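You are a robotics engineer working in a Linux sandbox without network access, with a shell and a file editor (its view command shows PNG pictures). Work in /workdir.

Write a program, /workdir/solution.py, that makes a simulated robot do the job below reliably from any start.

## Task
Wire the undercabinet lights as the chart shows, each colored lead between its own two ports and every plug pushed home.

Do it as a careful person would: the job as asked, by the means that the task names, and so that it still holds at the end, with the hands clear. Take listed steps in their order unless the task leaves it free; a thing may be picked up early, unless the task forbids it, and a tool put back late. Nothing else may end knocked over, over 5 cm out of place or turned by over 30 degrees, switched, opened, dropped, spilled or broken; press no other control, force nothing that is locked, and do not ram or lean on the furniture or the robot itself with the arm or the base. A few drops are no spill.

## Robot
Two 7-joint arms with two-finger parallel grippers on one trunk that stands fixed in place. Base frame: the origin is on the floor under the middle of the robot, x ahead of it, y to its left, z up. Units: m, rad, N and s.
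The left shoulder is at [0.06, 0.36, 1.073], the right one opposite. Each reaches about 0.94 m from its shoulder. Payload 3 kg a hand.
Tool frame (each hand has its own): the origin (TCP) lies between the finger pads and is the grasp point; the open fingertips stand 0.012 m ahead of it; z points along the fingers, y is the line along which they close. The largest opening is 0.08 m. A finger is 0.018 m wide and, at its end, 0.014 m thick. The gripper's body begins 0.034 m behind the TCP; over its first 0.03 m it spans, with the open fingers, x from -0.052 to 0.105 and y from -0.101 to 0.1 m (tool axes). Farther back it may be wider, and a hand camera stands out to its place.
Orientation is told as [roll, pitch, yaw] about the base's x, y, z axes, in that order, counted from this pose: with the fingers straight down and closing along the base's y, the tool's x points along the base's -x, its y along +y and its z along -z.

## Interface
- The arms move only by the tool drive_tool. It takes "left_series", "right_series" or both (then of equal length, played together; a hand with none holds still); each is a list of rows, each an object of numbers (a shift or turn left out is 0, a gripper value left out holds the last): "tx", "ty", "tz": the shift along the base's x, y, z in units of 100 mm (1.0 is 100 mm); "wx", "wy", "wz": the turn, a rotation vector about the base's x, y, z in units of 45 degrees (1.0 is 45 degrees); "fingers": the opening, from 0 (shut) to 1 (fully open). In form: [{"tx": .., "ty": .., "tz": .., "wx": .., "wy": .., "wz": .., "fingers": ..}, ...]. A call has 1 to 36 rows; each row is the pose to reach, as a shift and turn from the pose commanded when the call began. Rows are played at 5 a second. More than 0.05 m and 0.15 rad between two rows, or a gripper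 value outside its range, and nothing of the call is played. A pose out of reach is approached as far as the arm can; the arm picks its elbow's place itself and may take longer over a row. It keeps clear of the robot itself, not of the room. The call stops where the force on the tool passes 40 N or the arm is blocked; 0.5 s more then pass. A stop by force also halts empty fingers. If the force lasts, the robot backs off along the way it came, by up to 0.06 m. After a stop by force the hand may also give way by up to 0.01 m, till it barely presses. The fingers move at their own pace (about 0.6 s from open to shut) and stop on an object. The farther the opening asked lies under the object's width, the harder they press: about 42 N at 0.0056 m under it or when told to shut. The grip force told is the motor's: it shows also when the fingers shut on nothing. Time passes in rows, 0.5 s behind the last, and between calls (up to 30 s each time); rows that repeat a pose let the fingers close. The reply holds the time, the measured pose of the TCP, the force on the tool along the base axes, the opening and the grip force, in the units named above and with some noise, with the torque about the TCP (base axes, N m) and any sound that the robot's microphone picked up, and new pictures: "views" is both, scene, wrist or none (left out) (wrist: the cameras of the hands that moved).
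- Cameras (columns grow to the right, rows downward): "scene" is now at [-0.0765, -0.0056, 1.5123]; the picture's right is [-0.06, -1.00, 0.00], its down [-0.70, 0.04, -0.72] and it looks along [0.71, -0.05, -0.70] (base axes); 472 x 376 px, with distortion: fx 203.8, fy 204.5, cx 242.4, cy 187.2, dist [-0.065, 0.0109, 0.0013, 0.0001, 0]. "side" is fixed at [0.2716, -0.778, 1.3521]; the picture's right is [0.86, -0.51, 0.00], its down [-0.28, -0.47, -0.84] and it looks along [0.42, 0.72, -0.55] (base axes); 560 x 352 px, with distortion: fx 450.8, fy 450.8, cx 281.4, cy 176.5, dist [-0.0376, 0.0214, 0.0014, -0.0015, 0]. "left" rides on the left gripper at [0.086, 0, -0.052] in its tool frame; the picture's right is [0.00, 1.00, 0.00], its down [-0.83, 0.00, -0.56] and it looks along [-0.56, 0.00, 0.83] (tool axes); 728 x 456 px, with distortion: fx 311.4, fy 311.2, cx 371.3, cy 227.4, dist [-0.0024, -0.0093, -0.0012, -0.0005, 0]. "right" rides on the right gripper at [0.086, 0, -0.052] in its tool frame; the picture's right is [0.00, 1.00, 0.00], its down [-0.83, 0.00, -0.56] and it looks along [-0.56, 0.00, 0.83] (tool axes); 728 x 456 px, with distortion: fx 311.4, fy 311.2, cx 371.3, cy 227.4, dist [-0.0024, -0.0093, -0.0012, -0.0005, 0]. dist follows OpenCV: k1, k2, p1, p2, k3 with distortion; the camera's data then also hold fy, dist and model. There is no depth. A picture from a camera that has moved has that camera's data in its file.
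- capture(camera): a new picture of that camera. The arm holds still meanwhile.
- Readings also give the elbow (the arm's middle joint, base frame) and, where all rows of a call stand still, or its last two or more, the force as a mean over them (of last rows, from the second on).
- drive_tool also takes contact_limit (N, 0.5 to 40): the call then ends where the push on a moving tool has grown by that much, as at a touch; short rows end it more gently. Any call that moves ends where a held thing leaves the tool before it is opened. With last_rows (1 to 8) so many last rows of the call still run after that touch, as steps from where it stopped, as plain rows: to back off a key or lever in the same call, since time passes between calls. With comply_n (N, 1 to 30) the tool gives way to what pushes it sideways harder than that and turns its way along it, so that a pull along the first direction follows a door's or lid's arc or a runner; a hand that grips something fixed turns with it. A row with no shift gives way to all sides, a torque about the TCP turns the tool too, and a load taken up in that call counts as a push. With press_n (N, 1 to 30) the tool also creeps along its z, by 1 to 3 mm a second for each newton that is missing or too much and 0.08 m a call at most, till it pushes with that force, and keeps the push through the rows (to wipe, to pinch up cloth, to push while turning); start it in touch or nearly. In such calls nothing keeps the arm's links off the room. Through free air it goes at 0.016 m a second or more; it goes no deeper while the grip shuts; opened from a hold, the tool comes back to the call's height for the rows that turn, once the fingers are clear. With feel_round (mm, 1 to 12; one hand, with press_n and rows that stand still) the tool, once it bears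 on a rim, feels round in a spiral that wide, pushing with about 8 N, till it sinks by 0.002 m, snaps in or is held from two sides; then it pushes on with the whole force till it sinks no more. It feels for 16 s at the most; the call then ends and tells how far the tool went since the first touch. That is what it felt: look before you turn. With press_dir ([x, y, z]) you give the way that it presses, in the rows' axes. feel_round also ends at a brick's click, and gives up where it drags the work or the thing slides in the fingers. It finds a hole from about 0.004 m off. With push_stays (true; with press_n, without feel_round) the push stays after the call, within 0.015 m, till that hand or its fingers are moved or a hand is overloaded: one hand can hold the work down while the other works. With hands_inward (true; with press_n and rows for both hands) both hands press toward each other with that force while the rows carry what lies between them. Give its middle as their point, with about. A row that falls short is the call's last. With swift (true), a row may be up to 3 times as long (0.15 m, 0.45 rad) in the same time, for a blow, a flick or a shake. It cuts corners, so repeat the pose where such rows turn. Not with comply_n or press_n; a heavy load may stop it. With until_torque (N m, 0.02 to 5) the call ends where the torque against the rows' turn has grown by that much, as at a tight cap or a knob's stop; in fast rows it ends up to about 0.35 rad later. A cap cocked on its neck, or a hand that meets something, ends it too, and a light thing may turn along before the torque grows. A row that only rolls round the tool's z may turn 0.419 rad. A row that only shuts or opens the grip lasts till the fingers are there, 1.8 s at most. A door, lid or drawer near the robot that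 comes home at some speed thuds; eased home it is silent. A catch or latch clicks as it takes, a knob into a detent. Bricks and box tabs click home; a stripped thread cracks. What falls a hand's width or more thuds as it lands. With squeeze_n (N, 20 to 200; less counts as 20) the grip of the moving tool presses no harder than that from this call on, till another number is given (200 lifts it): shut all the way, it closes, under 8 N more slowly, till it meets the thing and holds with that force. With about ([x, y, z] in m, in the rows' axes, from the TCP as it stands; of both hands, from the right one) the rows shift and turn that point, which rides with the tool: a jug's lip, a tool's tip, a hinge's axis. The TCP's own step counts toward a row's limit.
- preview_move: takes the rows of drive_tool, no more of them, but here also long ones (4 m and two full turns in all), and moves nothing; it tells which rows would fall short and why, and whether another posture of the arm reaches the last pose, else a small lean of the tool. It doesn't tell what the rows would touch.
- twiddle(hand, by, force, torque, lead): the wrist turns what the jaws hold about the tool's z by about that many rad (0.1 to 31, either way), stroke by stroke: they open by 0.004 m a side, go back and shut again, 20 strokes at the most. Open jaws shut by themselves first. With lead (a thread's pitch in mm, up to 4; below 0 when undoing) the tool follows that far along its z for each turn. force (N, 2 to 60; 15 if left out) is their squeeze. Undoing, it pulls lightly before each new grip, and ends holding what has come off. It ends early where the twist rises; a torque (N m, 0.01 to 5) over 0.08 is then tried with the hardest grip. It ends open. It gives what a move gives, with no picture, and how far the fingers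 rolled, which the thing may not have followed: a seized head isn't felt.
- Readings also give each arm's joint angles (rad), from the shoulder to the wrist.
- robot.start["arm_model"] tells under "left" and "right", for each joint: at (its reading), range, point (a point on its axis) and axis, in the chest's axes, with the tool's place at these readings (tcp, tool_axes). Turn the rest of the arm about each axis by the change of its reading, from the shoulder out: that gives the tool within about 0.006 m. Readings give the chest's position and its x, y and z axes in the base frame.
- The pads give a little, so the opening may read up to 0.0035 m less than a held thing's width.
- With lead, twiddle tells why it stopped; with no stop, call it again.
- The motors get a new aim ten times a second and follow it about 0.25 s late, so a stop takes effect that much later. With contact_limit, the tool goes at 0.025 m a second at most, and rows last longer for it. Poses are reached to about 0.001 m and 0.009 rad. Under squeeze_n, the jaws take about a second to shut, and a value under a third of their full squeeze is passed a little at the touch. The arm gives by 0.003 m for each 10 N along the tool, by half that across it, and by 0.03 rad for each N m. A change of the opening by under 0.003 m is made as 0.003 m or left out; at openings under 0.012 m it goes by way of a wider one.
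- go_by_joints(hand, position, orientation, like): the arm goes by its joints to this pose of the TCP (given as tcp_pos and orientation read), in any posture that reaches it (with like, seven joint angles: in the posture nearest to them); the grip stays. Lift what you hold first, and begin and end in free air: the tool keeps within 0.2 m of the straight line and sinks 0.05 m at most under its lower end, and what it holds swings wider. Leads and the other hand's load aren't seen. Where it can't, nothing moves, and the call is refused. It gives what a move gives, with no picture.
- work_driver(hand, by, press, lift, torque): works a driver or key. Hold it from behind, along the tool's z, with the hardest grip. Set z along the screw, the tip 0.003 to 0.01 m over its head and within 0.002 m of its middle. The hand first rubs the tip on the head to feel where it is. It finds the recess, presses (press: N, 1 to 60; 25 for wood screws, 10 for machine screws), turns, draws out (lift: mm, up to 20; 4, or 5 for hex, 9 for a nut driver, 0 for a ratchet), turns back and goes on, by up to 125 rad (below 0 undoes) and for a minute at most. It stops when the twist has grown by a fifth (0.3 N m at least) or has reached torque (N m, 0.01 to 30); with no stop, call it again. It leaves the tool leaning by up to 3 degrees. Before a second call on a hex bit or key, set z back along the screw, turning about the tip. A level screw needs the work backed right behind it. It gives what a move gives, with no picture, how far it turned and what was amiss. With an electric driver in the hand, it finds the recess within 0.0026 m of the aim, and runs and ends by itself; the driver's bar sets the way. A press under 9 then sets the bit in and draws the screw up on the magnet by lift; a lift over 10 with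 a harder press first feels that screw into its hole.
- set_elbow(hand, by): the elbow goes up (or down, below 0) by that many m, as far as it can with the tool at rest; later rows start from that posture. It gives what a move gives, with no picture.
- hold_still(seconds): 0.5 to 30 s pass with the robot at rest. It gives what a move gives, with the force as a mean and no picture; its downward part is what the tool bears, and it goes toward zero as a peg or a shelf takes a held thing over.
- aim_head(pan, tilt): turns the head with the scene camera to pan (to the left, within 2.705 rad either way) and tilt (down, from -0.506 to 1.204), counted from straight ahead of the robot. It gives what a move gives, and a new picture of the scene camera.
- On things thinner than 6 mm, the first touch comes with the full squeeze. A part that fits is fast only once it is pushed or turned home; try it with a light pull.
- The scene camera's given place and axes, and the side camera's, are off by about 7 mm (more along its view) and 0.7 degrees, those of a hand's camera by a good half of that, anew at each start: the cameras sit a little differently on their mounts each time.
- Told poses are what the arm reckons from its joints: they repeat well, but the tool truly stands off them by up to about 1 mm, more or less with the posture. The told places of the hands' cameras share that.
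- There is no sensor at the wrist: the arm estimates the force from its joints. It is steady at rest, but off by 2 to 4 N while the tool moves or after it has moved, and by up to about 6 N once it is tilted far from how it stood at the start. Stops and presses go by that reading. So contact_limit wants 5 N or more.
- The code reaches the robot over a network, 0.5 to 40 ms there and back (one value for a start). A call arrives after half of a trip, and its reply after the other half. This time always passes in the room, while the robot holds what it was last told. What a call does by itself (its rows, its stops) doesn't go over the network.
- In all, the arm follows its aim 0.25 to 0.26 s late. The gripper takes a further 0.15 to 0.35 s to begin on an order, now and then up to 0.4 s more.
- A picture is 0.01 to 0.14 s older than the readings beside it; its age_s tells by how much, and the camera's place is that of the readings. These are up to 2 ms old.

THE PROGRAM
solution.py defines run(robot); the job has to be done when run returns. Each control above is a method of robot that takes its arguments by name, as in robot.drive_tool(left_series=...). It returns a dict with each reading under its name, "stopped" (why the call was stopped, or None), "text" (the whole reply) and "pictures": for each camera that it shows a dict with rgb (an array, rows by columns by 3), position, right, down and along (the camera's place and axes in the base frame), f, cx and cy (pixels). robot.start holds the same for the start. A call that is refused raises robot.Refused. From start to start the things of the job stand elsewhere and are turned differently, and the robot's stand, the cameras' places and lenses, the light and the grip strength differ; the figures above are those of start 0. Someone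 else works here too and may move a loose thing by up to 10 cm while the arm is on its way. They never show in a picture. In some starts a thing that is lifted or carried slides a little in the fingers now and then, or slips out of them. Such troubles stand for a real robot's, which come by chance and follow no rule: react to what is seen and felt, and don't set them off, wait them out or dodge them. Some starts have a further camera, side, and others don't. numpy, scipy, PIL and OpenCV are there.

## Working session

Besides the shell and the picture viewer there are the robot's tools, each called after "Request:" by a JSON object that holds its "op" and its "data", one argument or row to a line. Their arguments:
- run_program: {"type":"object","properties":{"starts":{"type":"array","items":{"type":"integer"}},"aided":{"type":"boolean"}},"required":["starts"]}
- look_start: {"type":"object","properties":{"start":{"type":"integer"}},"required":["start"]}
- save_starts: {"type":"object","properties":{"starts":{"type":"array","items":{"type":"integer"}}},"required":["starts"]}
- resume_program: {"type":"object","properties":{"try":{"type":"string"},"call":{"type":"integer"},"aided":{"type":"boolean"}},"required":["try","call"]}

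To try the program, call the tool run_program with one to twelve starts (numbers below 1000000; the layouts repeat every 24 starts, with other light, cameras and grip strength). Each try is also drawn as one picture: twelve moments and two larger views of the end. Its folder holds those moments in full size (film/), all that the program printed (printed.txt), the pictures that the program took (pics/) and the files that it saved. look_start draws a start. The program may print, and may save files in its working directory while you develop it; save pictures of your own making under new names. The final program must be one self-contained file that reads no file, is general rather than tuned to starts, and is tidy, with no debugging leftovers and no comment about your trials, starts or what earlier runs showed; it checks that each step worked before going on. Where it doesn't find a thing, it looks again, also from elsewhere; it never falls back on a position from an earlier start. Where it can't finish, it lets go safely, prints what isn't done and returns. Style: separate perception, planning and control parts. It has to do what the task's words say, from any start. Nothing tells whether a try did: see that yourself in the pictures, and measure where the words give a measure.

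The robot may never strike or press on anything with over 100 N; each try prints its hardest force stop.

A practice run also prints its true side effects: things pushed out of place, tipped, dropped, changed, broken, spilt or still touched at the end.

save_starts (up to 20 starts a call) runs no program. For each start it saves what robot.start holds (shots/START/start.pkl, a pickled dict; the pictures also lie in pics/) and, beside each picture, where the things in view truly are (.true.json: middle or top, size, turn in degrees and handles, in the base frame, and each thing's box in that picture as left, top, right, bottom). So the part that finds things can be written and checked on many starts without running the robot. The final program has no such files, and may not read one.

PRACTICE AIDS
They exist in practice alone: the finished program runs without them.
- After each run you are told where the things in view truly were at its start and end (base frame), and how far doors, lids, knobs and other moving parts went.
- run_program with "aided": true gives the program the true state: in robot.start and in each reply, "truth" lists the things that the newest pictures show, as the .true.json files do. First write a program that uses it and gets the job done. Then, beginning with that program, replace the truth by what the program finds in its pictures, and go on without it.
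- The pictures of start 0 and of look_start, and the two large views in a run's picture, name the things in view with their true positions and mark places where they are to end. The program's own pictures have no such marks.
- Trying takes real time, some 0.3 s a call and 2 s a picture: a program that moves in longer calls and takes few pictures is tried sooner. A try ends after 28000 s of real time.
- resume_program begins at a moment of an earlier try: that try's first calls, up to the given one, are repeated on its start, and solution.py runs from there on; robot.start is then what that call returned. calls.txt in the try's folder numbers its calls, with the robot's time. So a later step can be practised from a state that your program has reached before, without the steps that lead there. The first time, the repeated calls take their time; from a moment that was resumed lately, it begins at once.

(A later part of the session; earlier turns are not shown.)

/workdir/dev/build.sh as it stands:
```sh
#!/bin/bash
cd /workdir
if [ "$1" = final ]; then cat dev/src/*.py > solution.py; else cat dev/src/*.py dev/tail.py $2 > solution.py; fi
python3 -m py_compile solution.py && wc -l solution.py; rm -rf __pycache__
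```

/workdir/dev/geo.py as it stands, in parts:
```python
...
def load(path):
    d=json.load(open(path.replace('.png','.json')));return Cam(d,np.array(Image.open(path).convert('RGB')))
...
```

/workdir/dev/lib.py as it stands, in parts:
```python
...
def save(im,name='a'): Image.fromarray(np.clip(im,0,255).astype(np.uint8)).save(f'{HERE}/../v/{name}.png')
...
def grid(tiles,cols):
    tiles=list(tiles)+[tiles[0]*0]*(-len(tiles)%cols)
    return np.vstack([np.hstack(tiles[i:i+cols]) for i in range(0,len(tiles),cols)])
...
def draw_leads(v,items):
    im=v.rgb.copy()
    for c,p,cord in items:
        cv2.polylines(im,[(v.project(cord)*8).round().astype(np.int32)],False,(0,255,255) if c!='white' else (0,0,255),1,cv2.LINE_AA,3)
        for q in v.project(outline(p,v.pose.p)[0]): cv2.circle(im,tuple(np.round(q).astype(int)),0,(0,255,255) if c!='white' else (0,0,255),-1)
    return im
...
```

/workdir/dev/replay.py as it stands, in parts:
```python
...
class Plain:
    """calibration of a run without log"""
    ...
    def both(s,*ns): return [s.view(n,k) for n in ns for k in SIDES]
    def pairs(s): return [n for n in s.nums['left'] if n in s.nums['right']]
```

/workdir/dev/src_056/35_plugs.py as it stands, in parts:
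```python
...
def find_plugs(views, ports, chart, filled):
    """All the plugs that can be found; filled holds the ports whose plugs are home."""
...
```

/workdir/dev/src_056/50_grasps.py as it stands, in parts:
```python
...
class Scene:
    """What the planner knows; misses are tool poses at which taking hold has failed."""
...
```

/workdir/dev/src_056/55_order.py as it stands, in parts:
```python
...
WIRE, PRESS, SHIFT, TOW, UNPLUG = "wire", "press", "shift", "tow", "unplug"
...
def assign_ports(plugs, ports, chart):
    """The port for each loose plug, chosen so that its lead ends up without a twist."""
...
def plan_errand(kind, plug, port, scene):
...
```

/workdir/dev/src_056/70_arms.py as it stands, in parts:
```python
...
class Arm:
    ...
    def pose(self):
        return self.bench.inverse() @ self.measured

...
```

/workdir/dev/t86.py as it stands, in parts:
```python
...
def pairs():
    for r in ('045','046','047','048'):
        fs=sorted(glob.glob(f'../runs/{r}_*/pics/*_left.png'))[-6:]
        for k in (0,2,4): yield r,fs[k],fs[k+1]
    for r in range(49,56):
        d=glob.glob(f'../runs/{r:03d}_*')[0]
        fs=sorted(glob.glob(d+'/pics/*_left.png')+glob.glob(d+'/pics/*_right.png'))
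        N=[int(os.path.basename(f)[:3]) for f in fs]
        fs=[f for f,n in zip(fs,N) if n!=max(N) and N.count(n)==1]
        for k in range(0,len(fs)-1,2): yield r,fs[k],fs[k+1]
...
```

```bash
cd /workdir/dev; cat src/55_order.py; cat replay.py | head -40
```

```text
# --------------------------------------------------------------------------------------
# Planning: what to do next
# --------------------------------------------------------------------------------------

WIRE, PRESS, SHIFT, TOW, UNPLUG = "wire", "press", "shift", "tow", "unplug"
BASE_COSTS = {WIRE: 0.0, SHIFT: 2.0, TOW: 5.5, UNPLUG: 11.0}
REPEAT_COSTS = {WIRE: 0.5, SHIFT: 1.5, TOW: 1.0}
SNAGGING_COST = 3.0  # for a grasp that is likely to carry another cord along to the port
DRAGGING_COST = 4.0  # for a move that is likely to drag the loose plug of another lead along
HOPELESS = 100.0

# For the errands that lay a plug down: how to find grasps, how many of each hand's to weigh, and how to find a place.
MOVES = {SHIFT: (shifting_grasps, 1, resting_place), TOW: (towing_grasps, 10, towing_place),
         UNPLUG: (unplugging_grasps, 1, resting_place)}


def winding(plug):
    """How far the cord turns to the left on its way from the plug, counted from straight back."""
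    steps = np.diff(np.vstack([plug.pose.p, plug.cord[:31]]), axis=0)
    return np.unwrap(np.r_[plug.pose.heading, np.arctan2(-steps[:, 1], -steps[:, 0])])[-1]


def assign_ports(plugs, ports, chart):
    """The port for each loose plug, chosen so that its lead ends up without a twist."""
    targets = {}
    for colour in COLOURS:
        loose = [plug for plug in plugs if plug.colour == colour and plug.port is None]
        free = [port for port, wanted in enumerate(chart)
                if wanted == colour and all(plug.port != port for plug in plugs)]
        if len(loose) < len(free):
            free.sort(key=lambda port: min((abs(ports[port, 1] - plug.pose.p[1]) for plug in loose), default=0))
        targets.update(zip(sorted(loose, key=lambda plug: -winding(plug) - 8.0 * plug.pose.p[1]), free))
    return targets


def covering_by_lead(pair, wired, loose, targets, ports):
    """How much one lead covers each loose plug once these of its plugs are wired.

    A lead curls up: its own second plug ends under the cord unless it lies well inward of the first one's port.
    """
    pair = sorted(pair, key=lambda plug: targets.get(plug, plug.port))
    if not wired or len(pair) < 2:
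        points = np.vstack([spheres_of(plug)[:, :2] for plug in pair])
        return np.array([0.0 if plug in pair else covering(points, plug.pose.p, plug.pose.heading, 0.004)
                         for plug in loose])
    loop = hanging_loop(*(home_pose(ports[targets[plug]]) if plug in wired else plug.pose for plug in pair))
    doubt = 0.025 if any(plug in targets and plug not in wired for plug in pair) else 0.015
    left, right = (ports[targets.get(plug, plug.port), 1] for plug in pair)
    inward = {pair[0]: pair[0].pose.p[1] - right, pair[1]: left - pair[1].pose.p[1]}
    return np.array([ramp(inward[plug], 0.03, 0.01) if plug in pair
                     else covering(loop, plug.pose.p, plug.pose.heading, doubt) for plug in loose])


def trouble_ahead(targets, scene):
    """For each loose plug: how much covering is still to come, at best, if it is wired first."""
    loose = list(targets)
    pairs = [pair for colour in COLOURS if (pair := [plug for plug in scene.plugs if plug.colour == colour])]

    @cache
    def covered(lead, wired):
        return covering_by_lead(pairs[lead], wired, loose, targets, scene.ports)

    @cache
    def least(wired):
        now = sum(covered(lead, wired.intersection(pair)) for lead, pair in enumerate(pairs))
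        return min((now[k] + least(wired | {plug}) for k, plug in enumerate(loose) if plug not in wired), default=0.0)

    return {plug: least(frozenset([plug])) for plug in loose}


@dataclass(frozen=True, eq=False)
class Errand:
    """Wire a plug or press it home again; or shift, tow or unplug it, to let go with the tool at rest."""

    kind: str
    plug: Plug
    port: int
    grasp: Grasp | None = None
    cost: float = IMPOSSIBLE
    rest: Pose | None = None


def best_of_each_hand(grasps, count):
    usable = sorted((grasp for grasp in grasps if grasp.cost < IMPOSSIBLE), key=lambda grasp: grasp.cost)
    return [grasp for side in SIDES for grasp in [grasp for grasp in usable if grasp.side == side][:count]]


def plan_errand(kind, plug, port, scene):
    mouth, errands = scene.ports[port], [Errand(kind, plug, port)]
    if kind in MOVES:
        find_grasps, count, find_place = MOVES[kind]
        for grasp in best_of_each_hand(find_grasps(plug, scene), count):
            rest, cost = find_place(grasp, plug, mouth, scene)
            errands.append(Errand(kind, plug, port, grasp, BASE_COSTS[kind] + grasp.cost + 0.3 * cost, rest))
    elif not plug.hidden:
        grasp = wiring_grasp(plug, mouth, scene)
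        errands.append(Errand(kind, plug, port, grasp, grasp.cost + SNAGGING_COST * ramp(grasp.cost, 4.5, 6.0)))
    return min(errands, key=lambda errand: errand.cost)


def urgency(plug, mouth, scene):
    """A half wired lead is best finished soon, the more so if wiring others will not free its plug."""
    if not scene.is_tethered(plug):
        return 0.0
    wired = [other for other in scene.plugs if other.port is not None]
    return 5.0 if wiring_grasp(plug, mouth, replace(scene, plugs=wired + [plug])).cost > 3.0 else 1.0


def drags_another(plug, mouth, scene):
    """Whether the plug's way to its port leads over a loose plug whose cord lies on its own."""
    travel = mouth[1] - plug.pose.p[1]
    return any(0.0 < (other.pose.p[1] - plug.pose.p[1]) * np.sign(travel) < abs(travel) + 0.02
               and (np.linalg.norm(plug.gaps[:, None, :2] - other.cord[:, :2], axis=-1) < 0.007).any()
               for other in scene.plugs if other.port is None and other.colour != plug.colour)


def hindrances(plug, scene):
    """The wired plugs whose cords may hold a loose plug down or back, each with a cost for the doubt."""
    distances = {other: np.linalg.norm(other.cord[:, :2] - plug.pose.p[:2], axis=1).min()
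                 for other in scene.plugs if other.port is not None}
    return {other: 1.5 if other.colour == plug.colour else 30.0 * distance
            for other, distance in distances.items() if distance < 0.03 or other.colour == plug.colour}


def making_way(errand, targets, scene, tries):
    """A shift that takes a loose plug from where this errand's cord would come to lie on it, or None."""

    def covered(plug, pose):
        moved = replace(plug, pose=pose)
        pair = [errand.plug] + [moved if other is plug else other for other in scene.partners(errand.plug)]
        return covering_by_lead(pair, {errand.plug}, [moved], {**targets, moved: targets[plug]}, scene.ports)[0]

    for plug, port in targets.items():
        if plug is not errand.plug and not tries[port, SHIFT] and covered(plug, plug.pose) > 0.6:
            shift = plan_errand(SHIFT, plug, port, scene)
            if (shift.cost < 3.8 and not shift.grasp.on_cord and covered(plug, shift.rest @ shift.grasp.grip) < 0.3
                    and not drags_another(plug, scene.ports[port], scene)):
                return shift
    return None


def options(targets, scene, tries):
    """The errands to weigh: their kind, plug and port, and what speaks against doing each now.

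    The more errands a plug has taken, the sooner a hindering lead is unplugged; that one then waits its turn.
    """
    ahead = trouble_ahead(targets, scene)
    unplugged = sum(count for (_, kind), count in tries.items() if kind == UNPLUG)
    for plug, port in targets.items():
        mouth = scene.ports[port]
        wait = (2.5 * (ahead[plug] - min(ahead.values())) + (4.0 if plug.hidden else -urgency(plug, mouth, scene))
                + DRAGGING_COST * drags_another(plug, mouth, scene) + 20.0 * tries[port, UNPLUG])
        for kind, repeat_cost in REPEAT_COSTS.items():
            yield kind, plug, port, wait + repeat_cost * tries[port, kind]
        spent = sum(tries[port, kind] for kind in REPEAT_COSTS)
        for other, doubt in hindrances(plug, scene).items():
            yield UNPLUG, other, other.port, wait + doubt + 4.0 * unplugged - spent


def next_errand(scene, tries):
    """The most promising errand, or None; tries counts earlier errands by port and kind."""
    targets = assign_ports(scene.plugs, scene.ports, scene.chart)
    best, least = None, HOPELESS
    for kind, plug, port, burden in sorted(options(targets, scene, tries), key=lambda option: BASE_COSTS[option[0]]):
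        if burden + BASE_COSTS[kind] < least:
            errand = plan_errand(kind, plug, port, scene)
            if errand.cost + burden < least:
                best, least = errand, errand.cost + burden
    if best and best.kind == WIRE:
        return making_way(best, targets, scene, tries) or best
    return best


def mending_errand(needs, scene, tries):
    """The easiest errand for a wired plug, or None; needs tells the kind that each faulty port needs."""
    errands = [plan_errand(needs[plug.port], plug, plug.port, scene)
               for plug in scene.plugs if plug.port in needs and tries[plug.port, needs[plug.port]] < 2]
    return min((errand for errand in errands if errand.cost < HOPELESS), key=lambda errand: errand.cost, default=None)


from lib import *
class Plain:
    """calibration of a run without log"""
    def __init__(s,name):
        s.dir=f'{HERE}/../runs/{name}';s.nums={k:sorted(int(os.path.basename(f)[:3]) for f in glob.glob(s.dir+f'/pics/*_{k}.png')) for k in SIDES}
        c=s.dir+'/cal.pkl'
        if os.path.exists(c):
            m,b,s.ports=pickle.load(open(c,'rb'));s.mount={k:Pose(*x) for k,x in m.items()};s.bench={k:Pose(*x) for k,x in b.items()}
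        else:
            s.mount=dict.fromkeys(SIDES,SAME_PLACE);s.bench=dict.fromkeys(SIDES,SAME_PLACE);pts=[];m={}
            V=lambda k,n:[s.view(i,k) for i in s.nums[k][:n]]
            for k in SIDES:
                v=V(k,5);m[k],p=calibrate_mount(v,matched_features(v),(24.0,9.0,3.0,1.8));pts.append(p)
            b=find_bench(np.vstack(pts),rough_top(np.vstack(pts)),0.5);b=Pose(np.r_[b.p[:2],0.740],b.axes);s.mount=m;s.bench=dict.fromkeys(SIDES,b)
            for k in SIDES*2:
                mo,be=refine_calibration(V(k,8));s.mount[k]=s.mount[k]@mo;s.bench[k]=s.bench[k]@be
            for k in SIDES: s.mount[k]=s.mount[k].shifted((-finger_offset(V(k,8)),0,0))
            gap=sideways_gap(V('left',8),V('right',8))
            for k,g in zip(SIDES,(1,-1)): s.bench[k]=s.bench[k].shifted(s.bench[k].axes[:,1]*g*gap/2)
            s.ports=find_ports(V('left',8)+V('right',8),12)
            pickle.dump(({k:(x.p,x.axes) for k,x in s.mount.items()},{k:(x.p,x.axes) for k,x in s.bench.items()},s.ports),open(c,'wb'))
        s.chart=tuple(dict(r='red',y='yellow',k='black',b='blue',g='green',w='white')[c] for c in 'ryrykbkbgwwg');s.sh={k:b.inverse().apply(SHOULDERS[k]) for k,b in s.bench.items()}
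    def view(s,n,k,opening=0.08): return View(picture(s.dir+f'/pics/{n:03d}_{k}.png'),opening,s.mount[k],s.bench[k].inverse())
    def both(s,*ns): return [s.view(n,k) for n in ns for k in SIDES]
    def pairs(s): return [n for n in s.nums['left'] if n in s.nums['right']]
```

```bash
cd /workdir/runs; awk 'NR>=270{printf "%s:%s%s ",$1,$2,($4=="capture"?"C":"")}' 057_start10011/calls.txt | fold -w 220; echo; cd ../dev; python - <<'EOF'
import json,glob,os,numpy as np
for f in sorted(glob.glob('../runs/057_start10011/pics/*.json')):
    n=int(os.path.basename(f)[:3])
    if 335<n<420:
        d=json.load(open(f));print(os.path.basename(f)[:5],np.round(d['position'],2).tolist(),np.round(d['along'],1).tolist(),end=' | ')
print(list(d))
EOF
```

```text
270:577.2 271:579.9 272:581.3 273:582.0 274:585.0 275:586.7 276:588.1 277:588.9 278:591.8 279:592.7 280:593.4 281:595.5 282:597.0 283:598.1 284:599.0 285:601.7 286:602.8 287:603.5 288:605.0 289:606.7 290:608.0 291:608.9 
292:611.9 293:613.0 294:613.7 295:615.2 296:616.8 297:618.0 298:618.9 299:621.6 300:622.5 301:623.2 302:624.8 303:626.3 304:627.5 305:628.3 306:630.8 307:632.2 308:632.9 309:634.6 310:636.1 311:638.2 312:639.7 313:643.4 
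314:644.7 315:645.4 316:646.9 317:648.6 318:649.9 319:650.7 320:653.5 321:654.4 322:655.1 323:658.2 324:660.2 325:661.7 326:662.6 327:665.4 328:666.5 329:667.2 330:668.7 331:670.5 332:671.7 333:672.6 334:675.2 335:676.6 
336:677.4 337:678.9 338:680.6 339:681.9 340:682.8 341:685.6 342:686.5 343:687.2 344:688.9 345:690.7 346:691.9 347:692.8 348:695.8 349:696.7 350:697.5 351:699.4 352:700.9 353:702.2 354:703.1 355:706.1 356:707.0 357:707.7 
358:709.6 359:711.2 360:712.5 361:713.2 362:716.0 363:717.1 364:717.8 365:719.5 366:721.3 367:722.6 368:723.5 369:726.0 370:727.4 371:728.1 372:729.7 373:731.4 374:732.7 375:733.6 376:736.4 377:737.3 378:738.0 379:739.7 
380:741.5 381:742.8 382:743.7 383:745.5 384:746.3 385:751.9 386:751.9C 387:756.3 388:757.0 389:759.3 390:762.3 391:763.8 392:765.4 393:767.8 394:769.0 395:775.1 396:775.1C 397:776.6 398:778.8 399:780.5 400:782.3 401:786.
4 402:788.0 403:790.7 404:792.6 405:797.0 406:797.0C 407:798.5 408:800.4 409:801.6 410:811.3 411:812.4 412:813.7 413:818.1 414:819.8 415:821.6 416:826.3 417:827.3 418:829.0 419:831.8 420:833.3 421:837.2 422:837.2C 423:83
9.1 424:841.2 425:842.3 426:847.8 427:847.8C 428:850.3 429:852.0 430:853.3 431:857.0 432:858.8 433:860.5 434:863.2 435:864.6 436:867.9 437:869.3 438:872.4 
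336_l [0.57, 0.08, 0.98] [0.5, -0.0, -0.9] | 336_r [0.68, -0.03, 0.97] [-0.3, -0.6, -0.7] | 337_l [0.54, 0.08, 0.98] [0.6, 0.0, -0.8] | 337_r [0.68, -0.03, 0.97] [-0.3, -0.6, -0.7] | 341_l [0.56, 0.11, 0.96] [0.6, -0.1, -0.8] | 342_l [0.56, 0.11, 0.96] [0.6, -0.1, -0.8] | 344_l [0.57, 0.08, 0.98] [0.5, -0.0, -0.8] | 344_r [0.68, -0.03, 0.97] [-0.3, -0.6, -0.7] | 345_l [0.54, 0.09, 0.98] [0.6, -0.0, -0.8] | 345_r [0.68, -0.03, 0.97] [-0.3, -0.6, -0.7] | 349_l [0.55, 0.1, 0.95] [0.7, -0.0, -0.8] | 350_l [0.55, 0.1, 0.95] [0.7, -0.0, -0.8] | 351_l [0.57, 0.08, 0.98] [0.6, -0.0, -0.8] | 351_r [0.68, -0.03, 0.97] [-0.3, -0.6, -0.7] | 352_l [0.54, 0.09, 0.98] [0.6, 0.0, -0.8] | 352_r [0.68, -0.03, 0.97] [-0.3, -0.6, -0.7] | 356_l [0.56, 0.11, 0.96] [0.6, -0.1, -0.8] | 357_l [0.56, 0.11, 0.96] [0.6, -0.1, -0.8] | 358_l [0.57, 0.08, 0.98] [0.5, -0.0, -0.9] | 358_r [0.68, -0.03, 0.97] [-0.3, -0.6, -0.7] | 359_l [0.55, 0.08, 0.98] [0.6, 0.0, -0.8] | 359_r [0.68, -0.03, 0.97] [-0.3, -0.6, -0.7] | 363_l [0.57, 0.09, 0.97] [0.6, -0.0, -0.8] | 364_l [0.57, 0.09, 0.97] [0.6, -0.0, -0.8] | 365_l [0.58, 0.08, 0.98] [0.5, -0.0, -0.8] | 365_r [0.69, -0.04, 0.98] [-0.3, -0.6, -0.7] | 367_l [0.55, 0.08, 0.99] [0.6, 0.0, -0.8] | 367_r [0.68, -0.03, 0.97] [-0.3, -0.6, -0.7] | 371_l [0.58, 0.09, 0.96] [0.7, -0.0, -0.8] | 372_l [0.58, 0.09, 0.96] [0.7, -0.0, -0.8] | 373_l [0.59, 0.07, 0.98] [0.5, -0.0, -0.8] | 373_r [0.7, -0.04, 0.98] [-0.3, -0.6, -0.7] | 374_l [0.55, 0.07, 0.99] [0.6, 0.0, -0.8] | 374_r [0.68, -0.03, 0.97] [-0.3, -0.6, -0.7] | 378_l [0.56, 0.1, 0.96] [0.6, -0.0, -0.8] | 379_l [0.56, 0.1, 0.96] [0.6, -0.0, -0.8] | 380_l [0.57, 0.08, 0.98] [0.5, -0.0, -0.8] | 380_r [0.68, -0.03, 0.97] [-0.3, -0.6, -0.7] | 381_l [0.55, 0.09, 0.98] [0.6, 0.0, -0.8] | 381_r [0.68, -0.03, 0.97] [-0.3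, -0.6, -0.7] | 385_l [0.57, 0.11, 0.95] [0.6, -0.1, -0.8] | 386_l [0.57, 0.11, 0.95] [0.6, -0.1, -0.8] | 387_l [0.58, 0.08, 0.97] [0.5, -0.1, -0.8] | 387_r [0.69, -0.03, 0.98] [-0.3, -0.6, -0.7] | 388_l [0.55, 0.08, 0.99] [0.6, 0.0, -0.8] | 388_r [0.68, -0.03, 0.97] [-0.3, -0.6, -0.7] | 393_l [0.55, 0.1, 0.97] [0.6, -0.1, -0.8] | 394_l [0.55, 0.1, 0.97] [0.6, -0.1, -0.8] | 395_l [0.57, 0.08, 0.99] [0.5, -0.0, -0.9] | 395_r [0.68, -0.03, 0.97] [-0.3, -0.6, -0.7] | 396_l [0.54, 0.09, 0.98] [0.6, -0.0, -0.8] | 396_r [0.68, -0.03, 0.97] [-0.3, -0.6, -0.7] | 400_l [0.58, 0.09, 0.96] [0.6, -0.0, -0.8] | 401_l [0.58, 0.09, 0.96] [0.6, -0.0, -0.8] | 402_l [0.58, 0.08, 0.98] [0.6, -0.0, -0.8] | 402_r [0.69, -0.04, 0.98] [-0.3, -0.6, -0.7] | 403_l [0.55, 0.07, 0.99] [0.6, 0.0, -0.8] | 403_r [0.68, -0.03, 0.97] [-0.3, -0.6, -0.7] | 407_l [0.57, 0.1, 0.96] [0.6, -0.0, -0.8] | 408_l [0.57, 0.1, 0.96] [0.6, -0.0, -0.8] | 409_l [0.58, 0.08, 0.98] [0.5, -0.0, -0.8] | 409_r [0.69, -0.03, 0.97] [-0.3, -0.6, -0.7] | 410_l [0.55, 0.08, 0.98] [0.6, 0.0, -0.8] | 410_r [0.68, -0.03, 0.97] [-0.3, -0.6, -0.7] | 414_l [0.55, 0.11, 0.94] [0.7, 0.0, -0.7] | 415_l [0.55, 0.11, 0.94] [0.7, 0.0, -0.7] | 416_l [0.57, 0.08, 0.97] [0.6, 0.0, -0.8] | 416_r [0.68, -0.03, 0.97] [-0.3, -0.6, -0.7] | 418_l [0.54, 0.09, 0.98] [0.6, 0.0, -0.8] | 418_r [0.68, -0.03, 0.97] [-0.3, -0.6, -0.7] | ['position', 'right', 'down', 'along', 'f', 'cx', 'cy', 'fy', 'dist', 'model', 'age_s']
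```

View /workdir/runs/057_start10011/film.png

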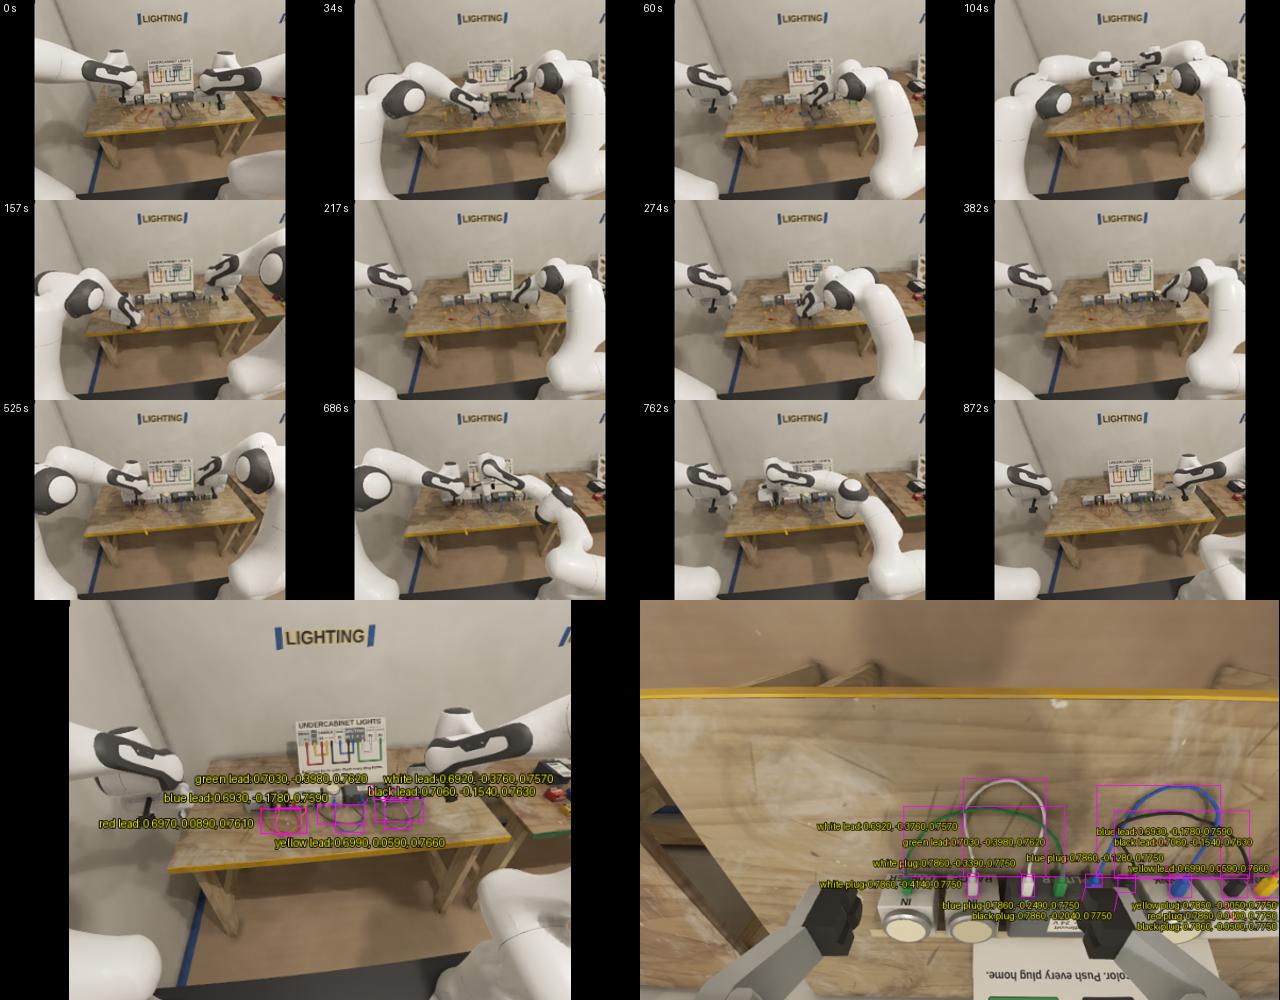

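```bash
cd /workdir/dev; python - <<'EOF'
import json,glob,os,numpy as np
for f in sorted(glob.glob('../runs/057_start10011/pics/*.json')):
    n=int(os.path.basename(f)[:3])
    if 288<n<335:
        d=json.load(open(f));print(os.path.basename(f)[:5],np.round(d['position'],2).tolist(),np.round(d['along'],1).tolist())
EOF
cat > x3.py <<'EOF'

def run(robot):
    print(robot.start['text'][:1500])
    print({k:np.round(v['range'],2).tolist() if 'range' in v else v for k,v in enumerate(robot.start['arm_model']['right']['joints'])} if 'arm_model' in robot.start and 'joints' in robot.start['arm_model']['right'] else '')
EOF
./build.sh dev dev/x3.py
```

```text
290_r [0.66, 0.18, 0.95] [-0.7, -0.5, -0.6]
291_r [0.66, 0.18, 0.95] [-0.7, -0.5, -0.6]
292_l [0.56, 0.15, 1.03] [0.4, -0.0, -0.9]
292_r [0.66, 0.04, 0.97] [-0.3, -0.7, -0.7]
293_l [0.54, 0.09, 0.99] [0.6, -0.0, -0.8]
293_r [0.65, 0.01, 0.97] [-0.2, -0.7, -0.7]
297_l [0.52, 0.09, 0.94] [0.6, 0.1, -0.8]
299_l [0.52, 0.09, 0.94] [0.6, 0.1, -0.8]
300_l [0.54, 0.07, 0.96] [0.5, 0.0, -0.8]
300_r [0.66, 0.01, 0.98] [-0.3, -0.6, -0.7]
301_l [0.54, 0.08, 0.98] [0.6, 0.0, -0.8]
301_r [0.66, 0.01, 0.98] [-0.2, -0.6, -0.7]
305_l [0.56, 0.08, 0.97] [0.6, -0.0, -0.8]
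306_l [0.56, 0.08, 0.97] [0.6, -0.0, -0.8]
307_l [0.57, 0.06, 0.98] [0.5, -0.0, -0.8]
307_r [0.68, -0.01, 0.98] [-0.3, -0.6, -0.7]
308_l [0.55, 0.08, 0.99] [0.5, 0.0, -0.8]
308_r [0.67, 0.0, 0.98] [-0.2, -0.6, -0.7]
312_l [0.56, 0.1, 0.95] [0.7, -0.1, -0.7]
313_l [0.56, 0.1, 0.95] [0.7, -0.1, -0.7]
314_l [0.58, 0.09, 0.97] [0.6, -0.1, -0.8]
314_r [0.68, -0.01, 0.98] [-0.3, -0.6, -0.7]
315_l [0.55, 0.08, 0.99] [0.5, 0.0, -0.8]
315_r [0.67, -0.0, 0.98] [-0.3, -0.6, -0.7]
319_l [0.56, 0.1, 0.97] [0.6, -0.1, -0.8]
321_l [0.56, 0.1, 0.97] [0.6, -0.1, -0.8]
322_l [0.58, 0.08, 0.98] [0.5, -0.1, -0.8]
322_r [0.68, -0.01, 0.98] [-0.3, -0.6, -0.7]
323_l [0.55, 0.08, 0.99] [0.6, 0.0, -0.8]
323_r [0.67, -0.0, 0.98] [-0.2, -0.6, -0.7]
327_l [0.57, 0.08, 0.96] [0.7, -0.0, -0.7]
328_l [0.57, 0.09, 0.96] [0.7, -0.0, -0.8]
329_l [0.58, 0.07, 0.98] [0.6, -0.0, -0.8]
329_r [0.69, -0.02, 0.97] [-0.4, -0.6, -0.7]
330_l [0.55, 0.09, 0.99] [0.6, 0.0, -0.8]
330_r [0.68, -0.03, 0.97] [-0.3, -0.6, -0.7]
334_l [0.56, 0.11, 0.96] [0.6, -0.1, -0.8]
2083 solution.py
```

Request:
{"op": "resume_program", "data": {
  "try": "057_start10011",
  "call": 249
}}

```text
start 10011: the program ran to its end; ended at 547 s after 0 calls; force stops 1, the hardest at 52 N; side effects: none; picture: runs/058_start10011/film.png
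truly, at the start (base frame, m): yellow lead middle [0.637, 0.163, 0.743]; yellow plug middle [0.716, 0.222, 0.747], turned -69.0 degrees; yellow plug middle [0.736, 0.17, 0.747], turned -69.0 degrees; red lead middle [0.651, 0.084, 0.744]; red plug middle [0.747, 0.055, 0.747], turned -123.0 degrees; red plug middle [0.715, 0.009, 0.747], turned -123.0 degrees; blue lead middle [0.584, -0.116, 0.743]; blue plug middle [0.673, -0.062, 0.747], turned -70.0 degrees; blue plug middle [0.682, -0.13, 0.747], turned -82.0 degrees; black lead middle [0.659, -0.186, 0.743]; black plug middle [0.753, -0.155, 0.747], turned -90.0 degrees; black plug middle [0.755, -0.211, 0.747], turned -88.0 degrees; white lead middle [0.662, -0.311, 0.743]; white plug middle [0.747, -0.26, 0.747], turned -75.0 degrees; white plug middle [0.761, -0.314, 0.747], turned -75.0 degrees; green lead middle [0.663, -0.5, 0.743]
truly, at the end (base frame, m): yellow lead middle [0.642, 0.103, 0.757]; yellow plug middle [0.786, 0.105, 0.775], turned -90.0 degrees; yellow plug middle [0.522, 0.055, 0.723], turned 121.0 degrees; red lead middle [0.693, 0.099, 0.757]; red plug middle [0.786, 0.174, 0.775], turned -89.0 degrees; red plug middle [0.786, 0.04, 0.775], turned -90.0 degrees; blue lead middle [0.693, -0.178, 0.759]; blue plug middle [0.786, -0.128, 0.775], turned -90.0 degrees; blue plug middle [0.786, -0.249, 0.775], turned -90.0 degrees; black lead middle [0.706, -0.154, 0.763]; black plug middle [0.786, -0.05, 0.775], turned -90.0 degrees; black plug middle [0.786, -0.204, 0.775], turned -90.0 degrees; white lead middle [0.692, -0.376, 0.757]; white plug middle [0.786, -0.339, 0.775], turned -90.0 degrees; white plug middle [0.786, -0.414, 0.775], turned -90.0 degrees; green lead middle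 [0.703, -0.398, 0.762]
time_s: 547.2
left_tcp_pos: [0.628, 0.0863, 0.9331]
left_orientation: [-0.016, -0.007, -0.017]
left_wrist_force: [-9.8, 6.2, 8.4]
left_wrist_torque: [-1.06, -0.29, -0.92]
left_gripper_width: 0.08
left_finger_force: 0.1
left_joint angles: [0.201, 0.41, 0.265, 1.899, -0.126, 0.836, 0.511]
left_elbow: [0.2511, 0.2991, 1.3309]
right_tcp_pos: [0.6407, -0.0799, 0.9303]
right_orientation: [-0.273, -0.16, -1.575]
right_wrist_force: [12.3, -3.7, -6.6]
right_wrist_torque: [-0.45, 0.49, -1.01]
right_gripper_width: 0.08
right_finger_force: 0.2
right_joint angles: [-0.354, 1.646, 1.827, 1.379, -1.531, 2.082, -3.627]
right_elbow: [0.3851, -0.395, 1.0703]
right hand out of reach, approached as far as the arm can: row 2 (row 2: joint 7 at its end (1 is at the shoulder); short by 0.03 m and 0.157 rad)
left joints allow a turn about the tool's z of: [4.712, -1.745]
right joints allow a turn about the tool's z of: [5.76, 0.0]
chest position: [-0.0, 0.0002, 1.073]
chest axes: [[1.0, -0.0001, 0.0], [0.0001, 1.0, -0.0002], [0.0, 0.0002, 1.0]]
head pan, tilt: [-0.105, 0.688]
stops so far: 1, the hardest at 52 N
```

```bash
cd /workdir/dev; ./build.sh final; python - <<'EOF'
import json,glob,os,numpy as np
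for f in sorted(glob.glob('../runs/057_start10011/pics/*.json')):
    n=int(os.path.basename(f)[:3])
    if 280<n<292:
        d=json.load(open(f));r=d['right'];print(os.path.basename(f)[:5],np.round(d['position'],2).tolist(),'heading',round(np.degrees(np.arctan2(-r[0],r[1]))))
EOF
cat > t89.py <<'EOF'
from lib import *
# hover captures of a plain run
d=glob.glob('../runs/'+sys.argv[1]+'*')[0];lo,hi=int(sys.argv[2]),int(sys.argv[3]);step=int(sys.argv[4]) if len(sys.argv)>4 else 1
fs=sorted(glob.glob(d+'/pics/*_left.png')+glob.glob(d+'/pics/*_right.png'));N=[int(os.path.basename(f)[:3]) for f in fs]
T=[]
for f,n in zip(fs,N):
    j=json.load(open(f[:-4]+'.json'))
    if lo<=n<=hi and N.count(n)==1 and j['position'][2]<0.905 and j['position'][2]>0.83:
        im=np.ascontiguousarray(cv2.resize(np.array(Image.open(f).convert('RGB'))[::-1,::-1][:,100:-100],None,fx=0.55,fy=0.55));cv2.putText(im,os.path.basename(f)[:5],(5,240),0,0.6,(255,255,255),2);T.append(im)
print(len(T),max(N));save(grid(T[::step][:25],5))
EOF
python t89.py 057_start10017 230 900 2
```

```text
2007 solution.py
281_l [0.61, 0.02, 1.02] heading 0
281_r [0.65, -0.3, 1.02] heading 0
282_l [0.54, 0.09, 0.98] heading 0
282_r [0.54, -0.39, 0.98] heading 0
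285_r [0.69, 0.02, 0.83] heading 139
290_r [0.66, 0.18, 0.95] heading -145
291_r [0.66, 0.18, 0.95] heading -145
107 773
```

View /workdir/v/a.png

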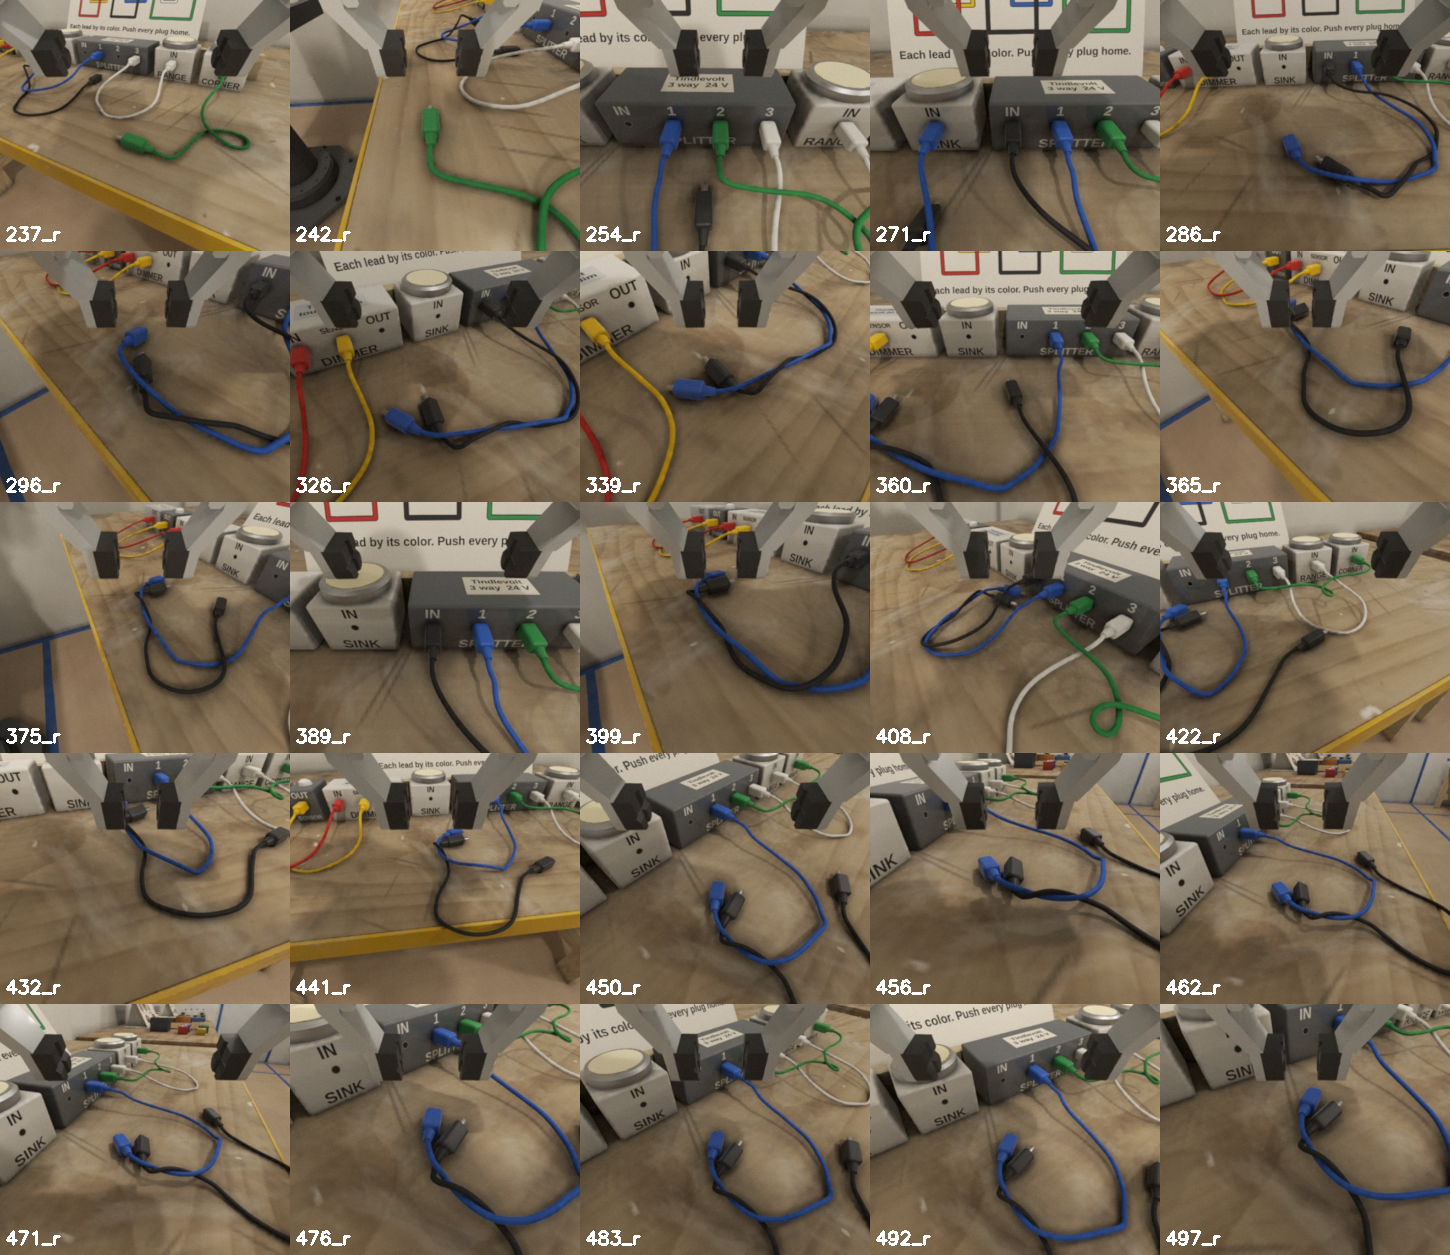

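```bash
cd /workdir/dev; python t89.py 057_start10017 500 900 2
```

```text
58 773
```

View /workdir/v/a.png

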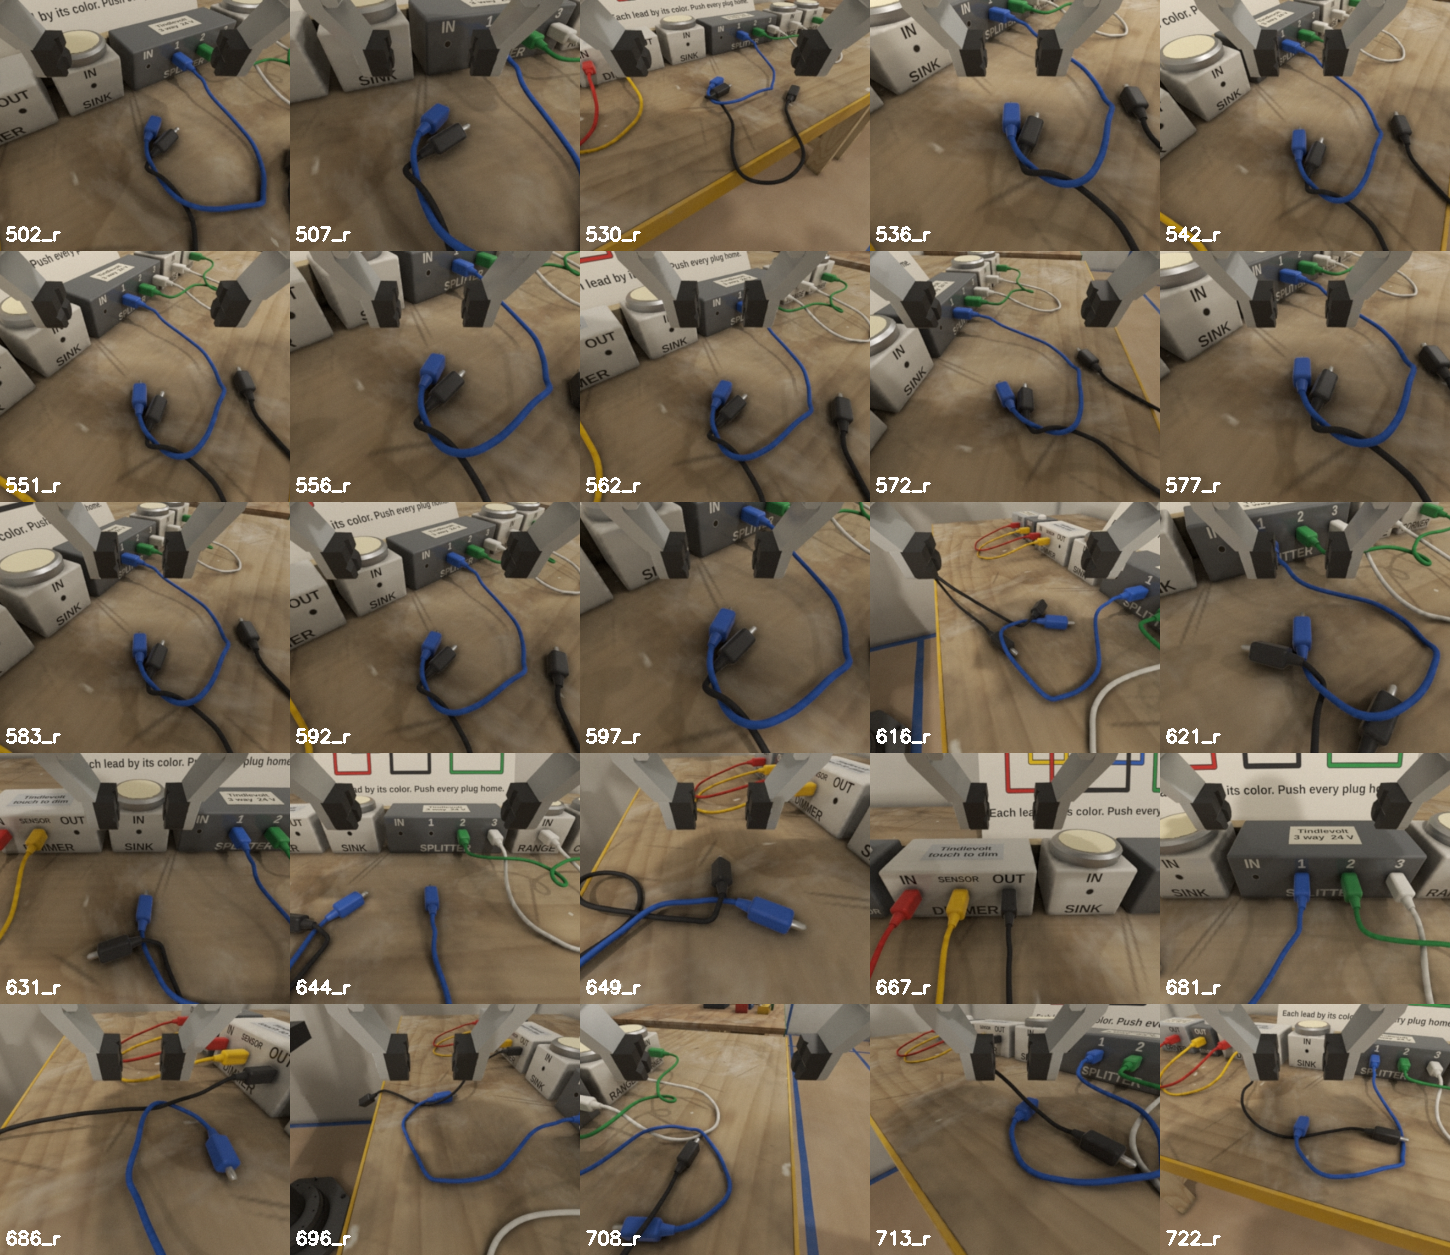

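```bash
cd /workdir/dev; cat > t90.py <<'EOF'
from replay import *
P=Plain('057_start10017');pr=P.pairs();print([n for n in pr if 270<n<660])
filled={0,1,2,3,7,8,9,10,11}
T=[]
for n in [int(a) for a in sys.argv[1:]]:
    k=[m for m in pr if m>=n][:2];V=P.both(*k)
    plugs=find_plugs(V,P.ports,P.chart,filled);sc=Scene(plugs,P.ports,P.chart,P.sh,[])
    tg=assign_ports(plugs,P.ports,P.chart);print('--',k)
    for p,port in tg.items():
        print(p.colour,port,'hidden' if p.hidden else '',(p.pose.p*1000).round(),round(np.degrees(p.pose.heading)),round(np.degrees(p.pose.rise)),[(kd,round(float(e.cost),1),e.grasp and round(1000*e.grasp.tail)) for kd in (WIRE,SHIFT,TOW) for e in [plan_errand(kd,p,port,sc)]])
    v=V[3];T.append(cv2.resize(draw_leads(v,[(p.colour,p.pose,p.cord) for p in plugs])[::-1,::-1][60:330,:400],None,fx=1.8,fy=1.8))
save(grid(T,2))
EOF
python t90.py 472 484 552 584
```

```text
[272, 273, 288, 289, 290, 291, 292, 293, 314, 315, 328, 329, 335, 336, 347, 348, 362, 363, 376, 377, 391, 392, 393, 395, 396, 397, 409, 410, 424, 425, 426, 427, 428, 429, 442, 443, 452, 453, 463, 464, 473, 474, 484, 485, 494, 495, 504, 505, 515, 516, 517, 518, 519, 520, 532, 533, 543, 544, 553, 554, 563, 564, 574, 575, 584, 585, 594, 595, 605, 606, 618, 619, 632, 633, 646, 647]
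-- [473, 474]
blue 5  [-88.   2.   9.] -51 -11 [('wire', 15.6, 0), ('shift', 4.7, 0), ('tow', 6.9, 95)]
black 4  [-108.    4.    8.] -76 9 [('wire', 15.6, 0), ('shift', 5.3, 95), ('tow', 1000.0, None)]
black 6  [-185.  -91.    7.] -63 0 [('wire', 2.0, 0), ('shift', 2.5, 0), ('tow', 1000.0, None)]
-- [484, 485]
blue 5  [-80.   3.   9.] -52 -12 [('wire', 0.9, 0), ('shift', 2.9, 0), ('tow', 6.2, 75)]
black 4 hidden [-440.  157.    7.] 137 0 [('wire', 1000.0, None), ('shift', 1000.0, None), ('tow', 1000.0, None)]
black 6  [-183.  -95.    7.] -64 0 [('wire', 0.7, 0), ('shift', 3.9, 0), ('tow', 1000.0, None)]
-- [553, 554]
blue 5  [-111.   43.    9.] -58 -7 [('wire', 0.5, 0), ('shift', 2.4, 0), ('tow', 6.1, 75)]
black 4 hidden [-444.  227.    7.] 134 0 [('wire', 1000.0, None), ('shift', 1000.0, None), ('tow', 1000.0, None)]
black 6  [-199.  -39.    7.] -60 0 [('wire', 0.9, 0), ('shift', 4.6, 0), ('tow', 1000.0, None)]
-- [584, 585]
blue 5  [-101.   38.    8.] -59 -9 [('wire', 0.6, 0), ('shift', 2.6, 0), ('tow', 6.2, 95)]
black 4 hidden [-256.  220.  191.] 94 0 [('wire', 1000.0, None), ('shift', 1000.0, None), ('tow', 1000.0, None)]
black 6  [-197.  -42.    7.] -62 0 [('wire', 0.8, 0), ('shift', 3.6, 0), ('tow', 1000.0, None)]
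```

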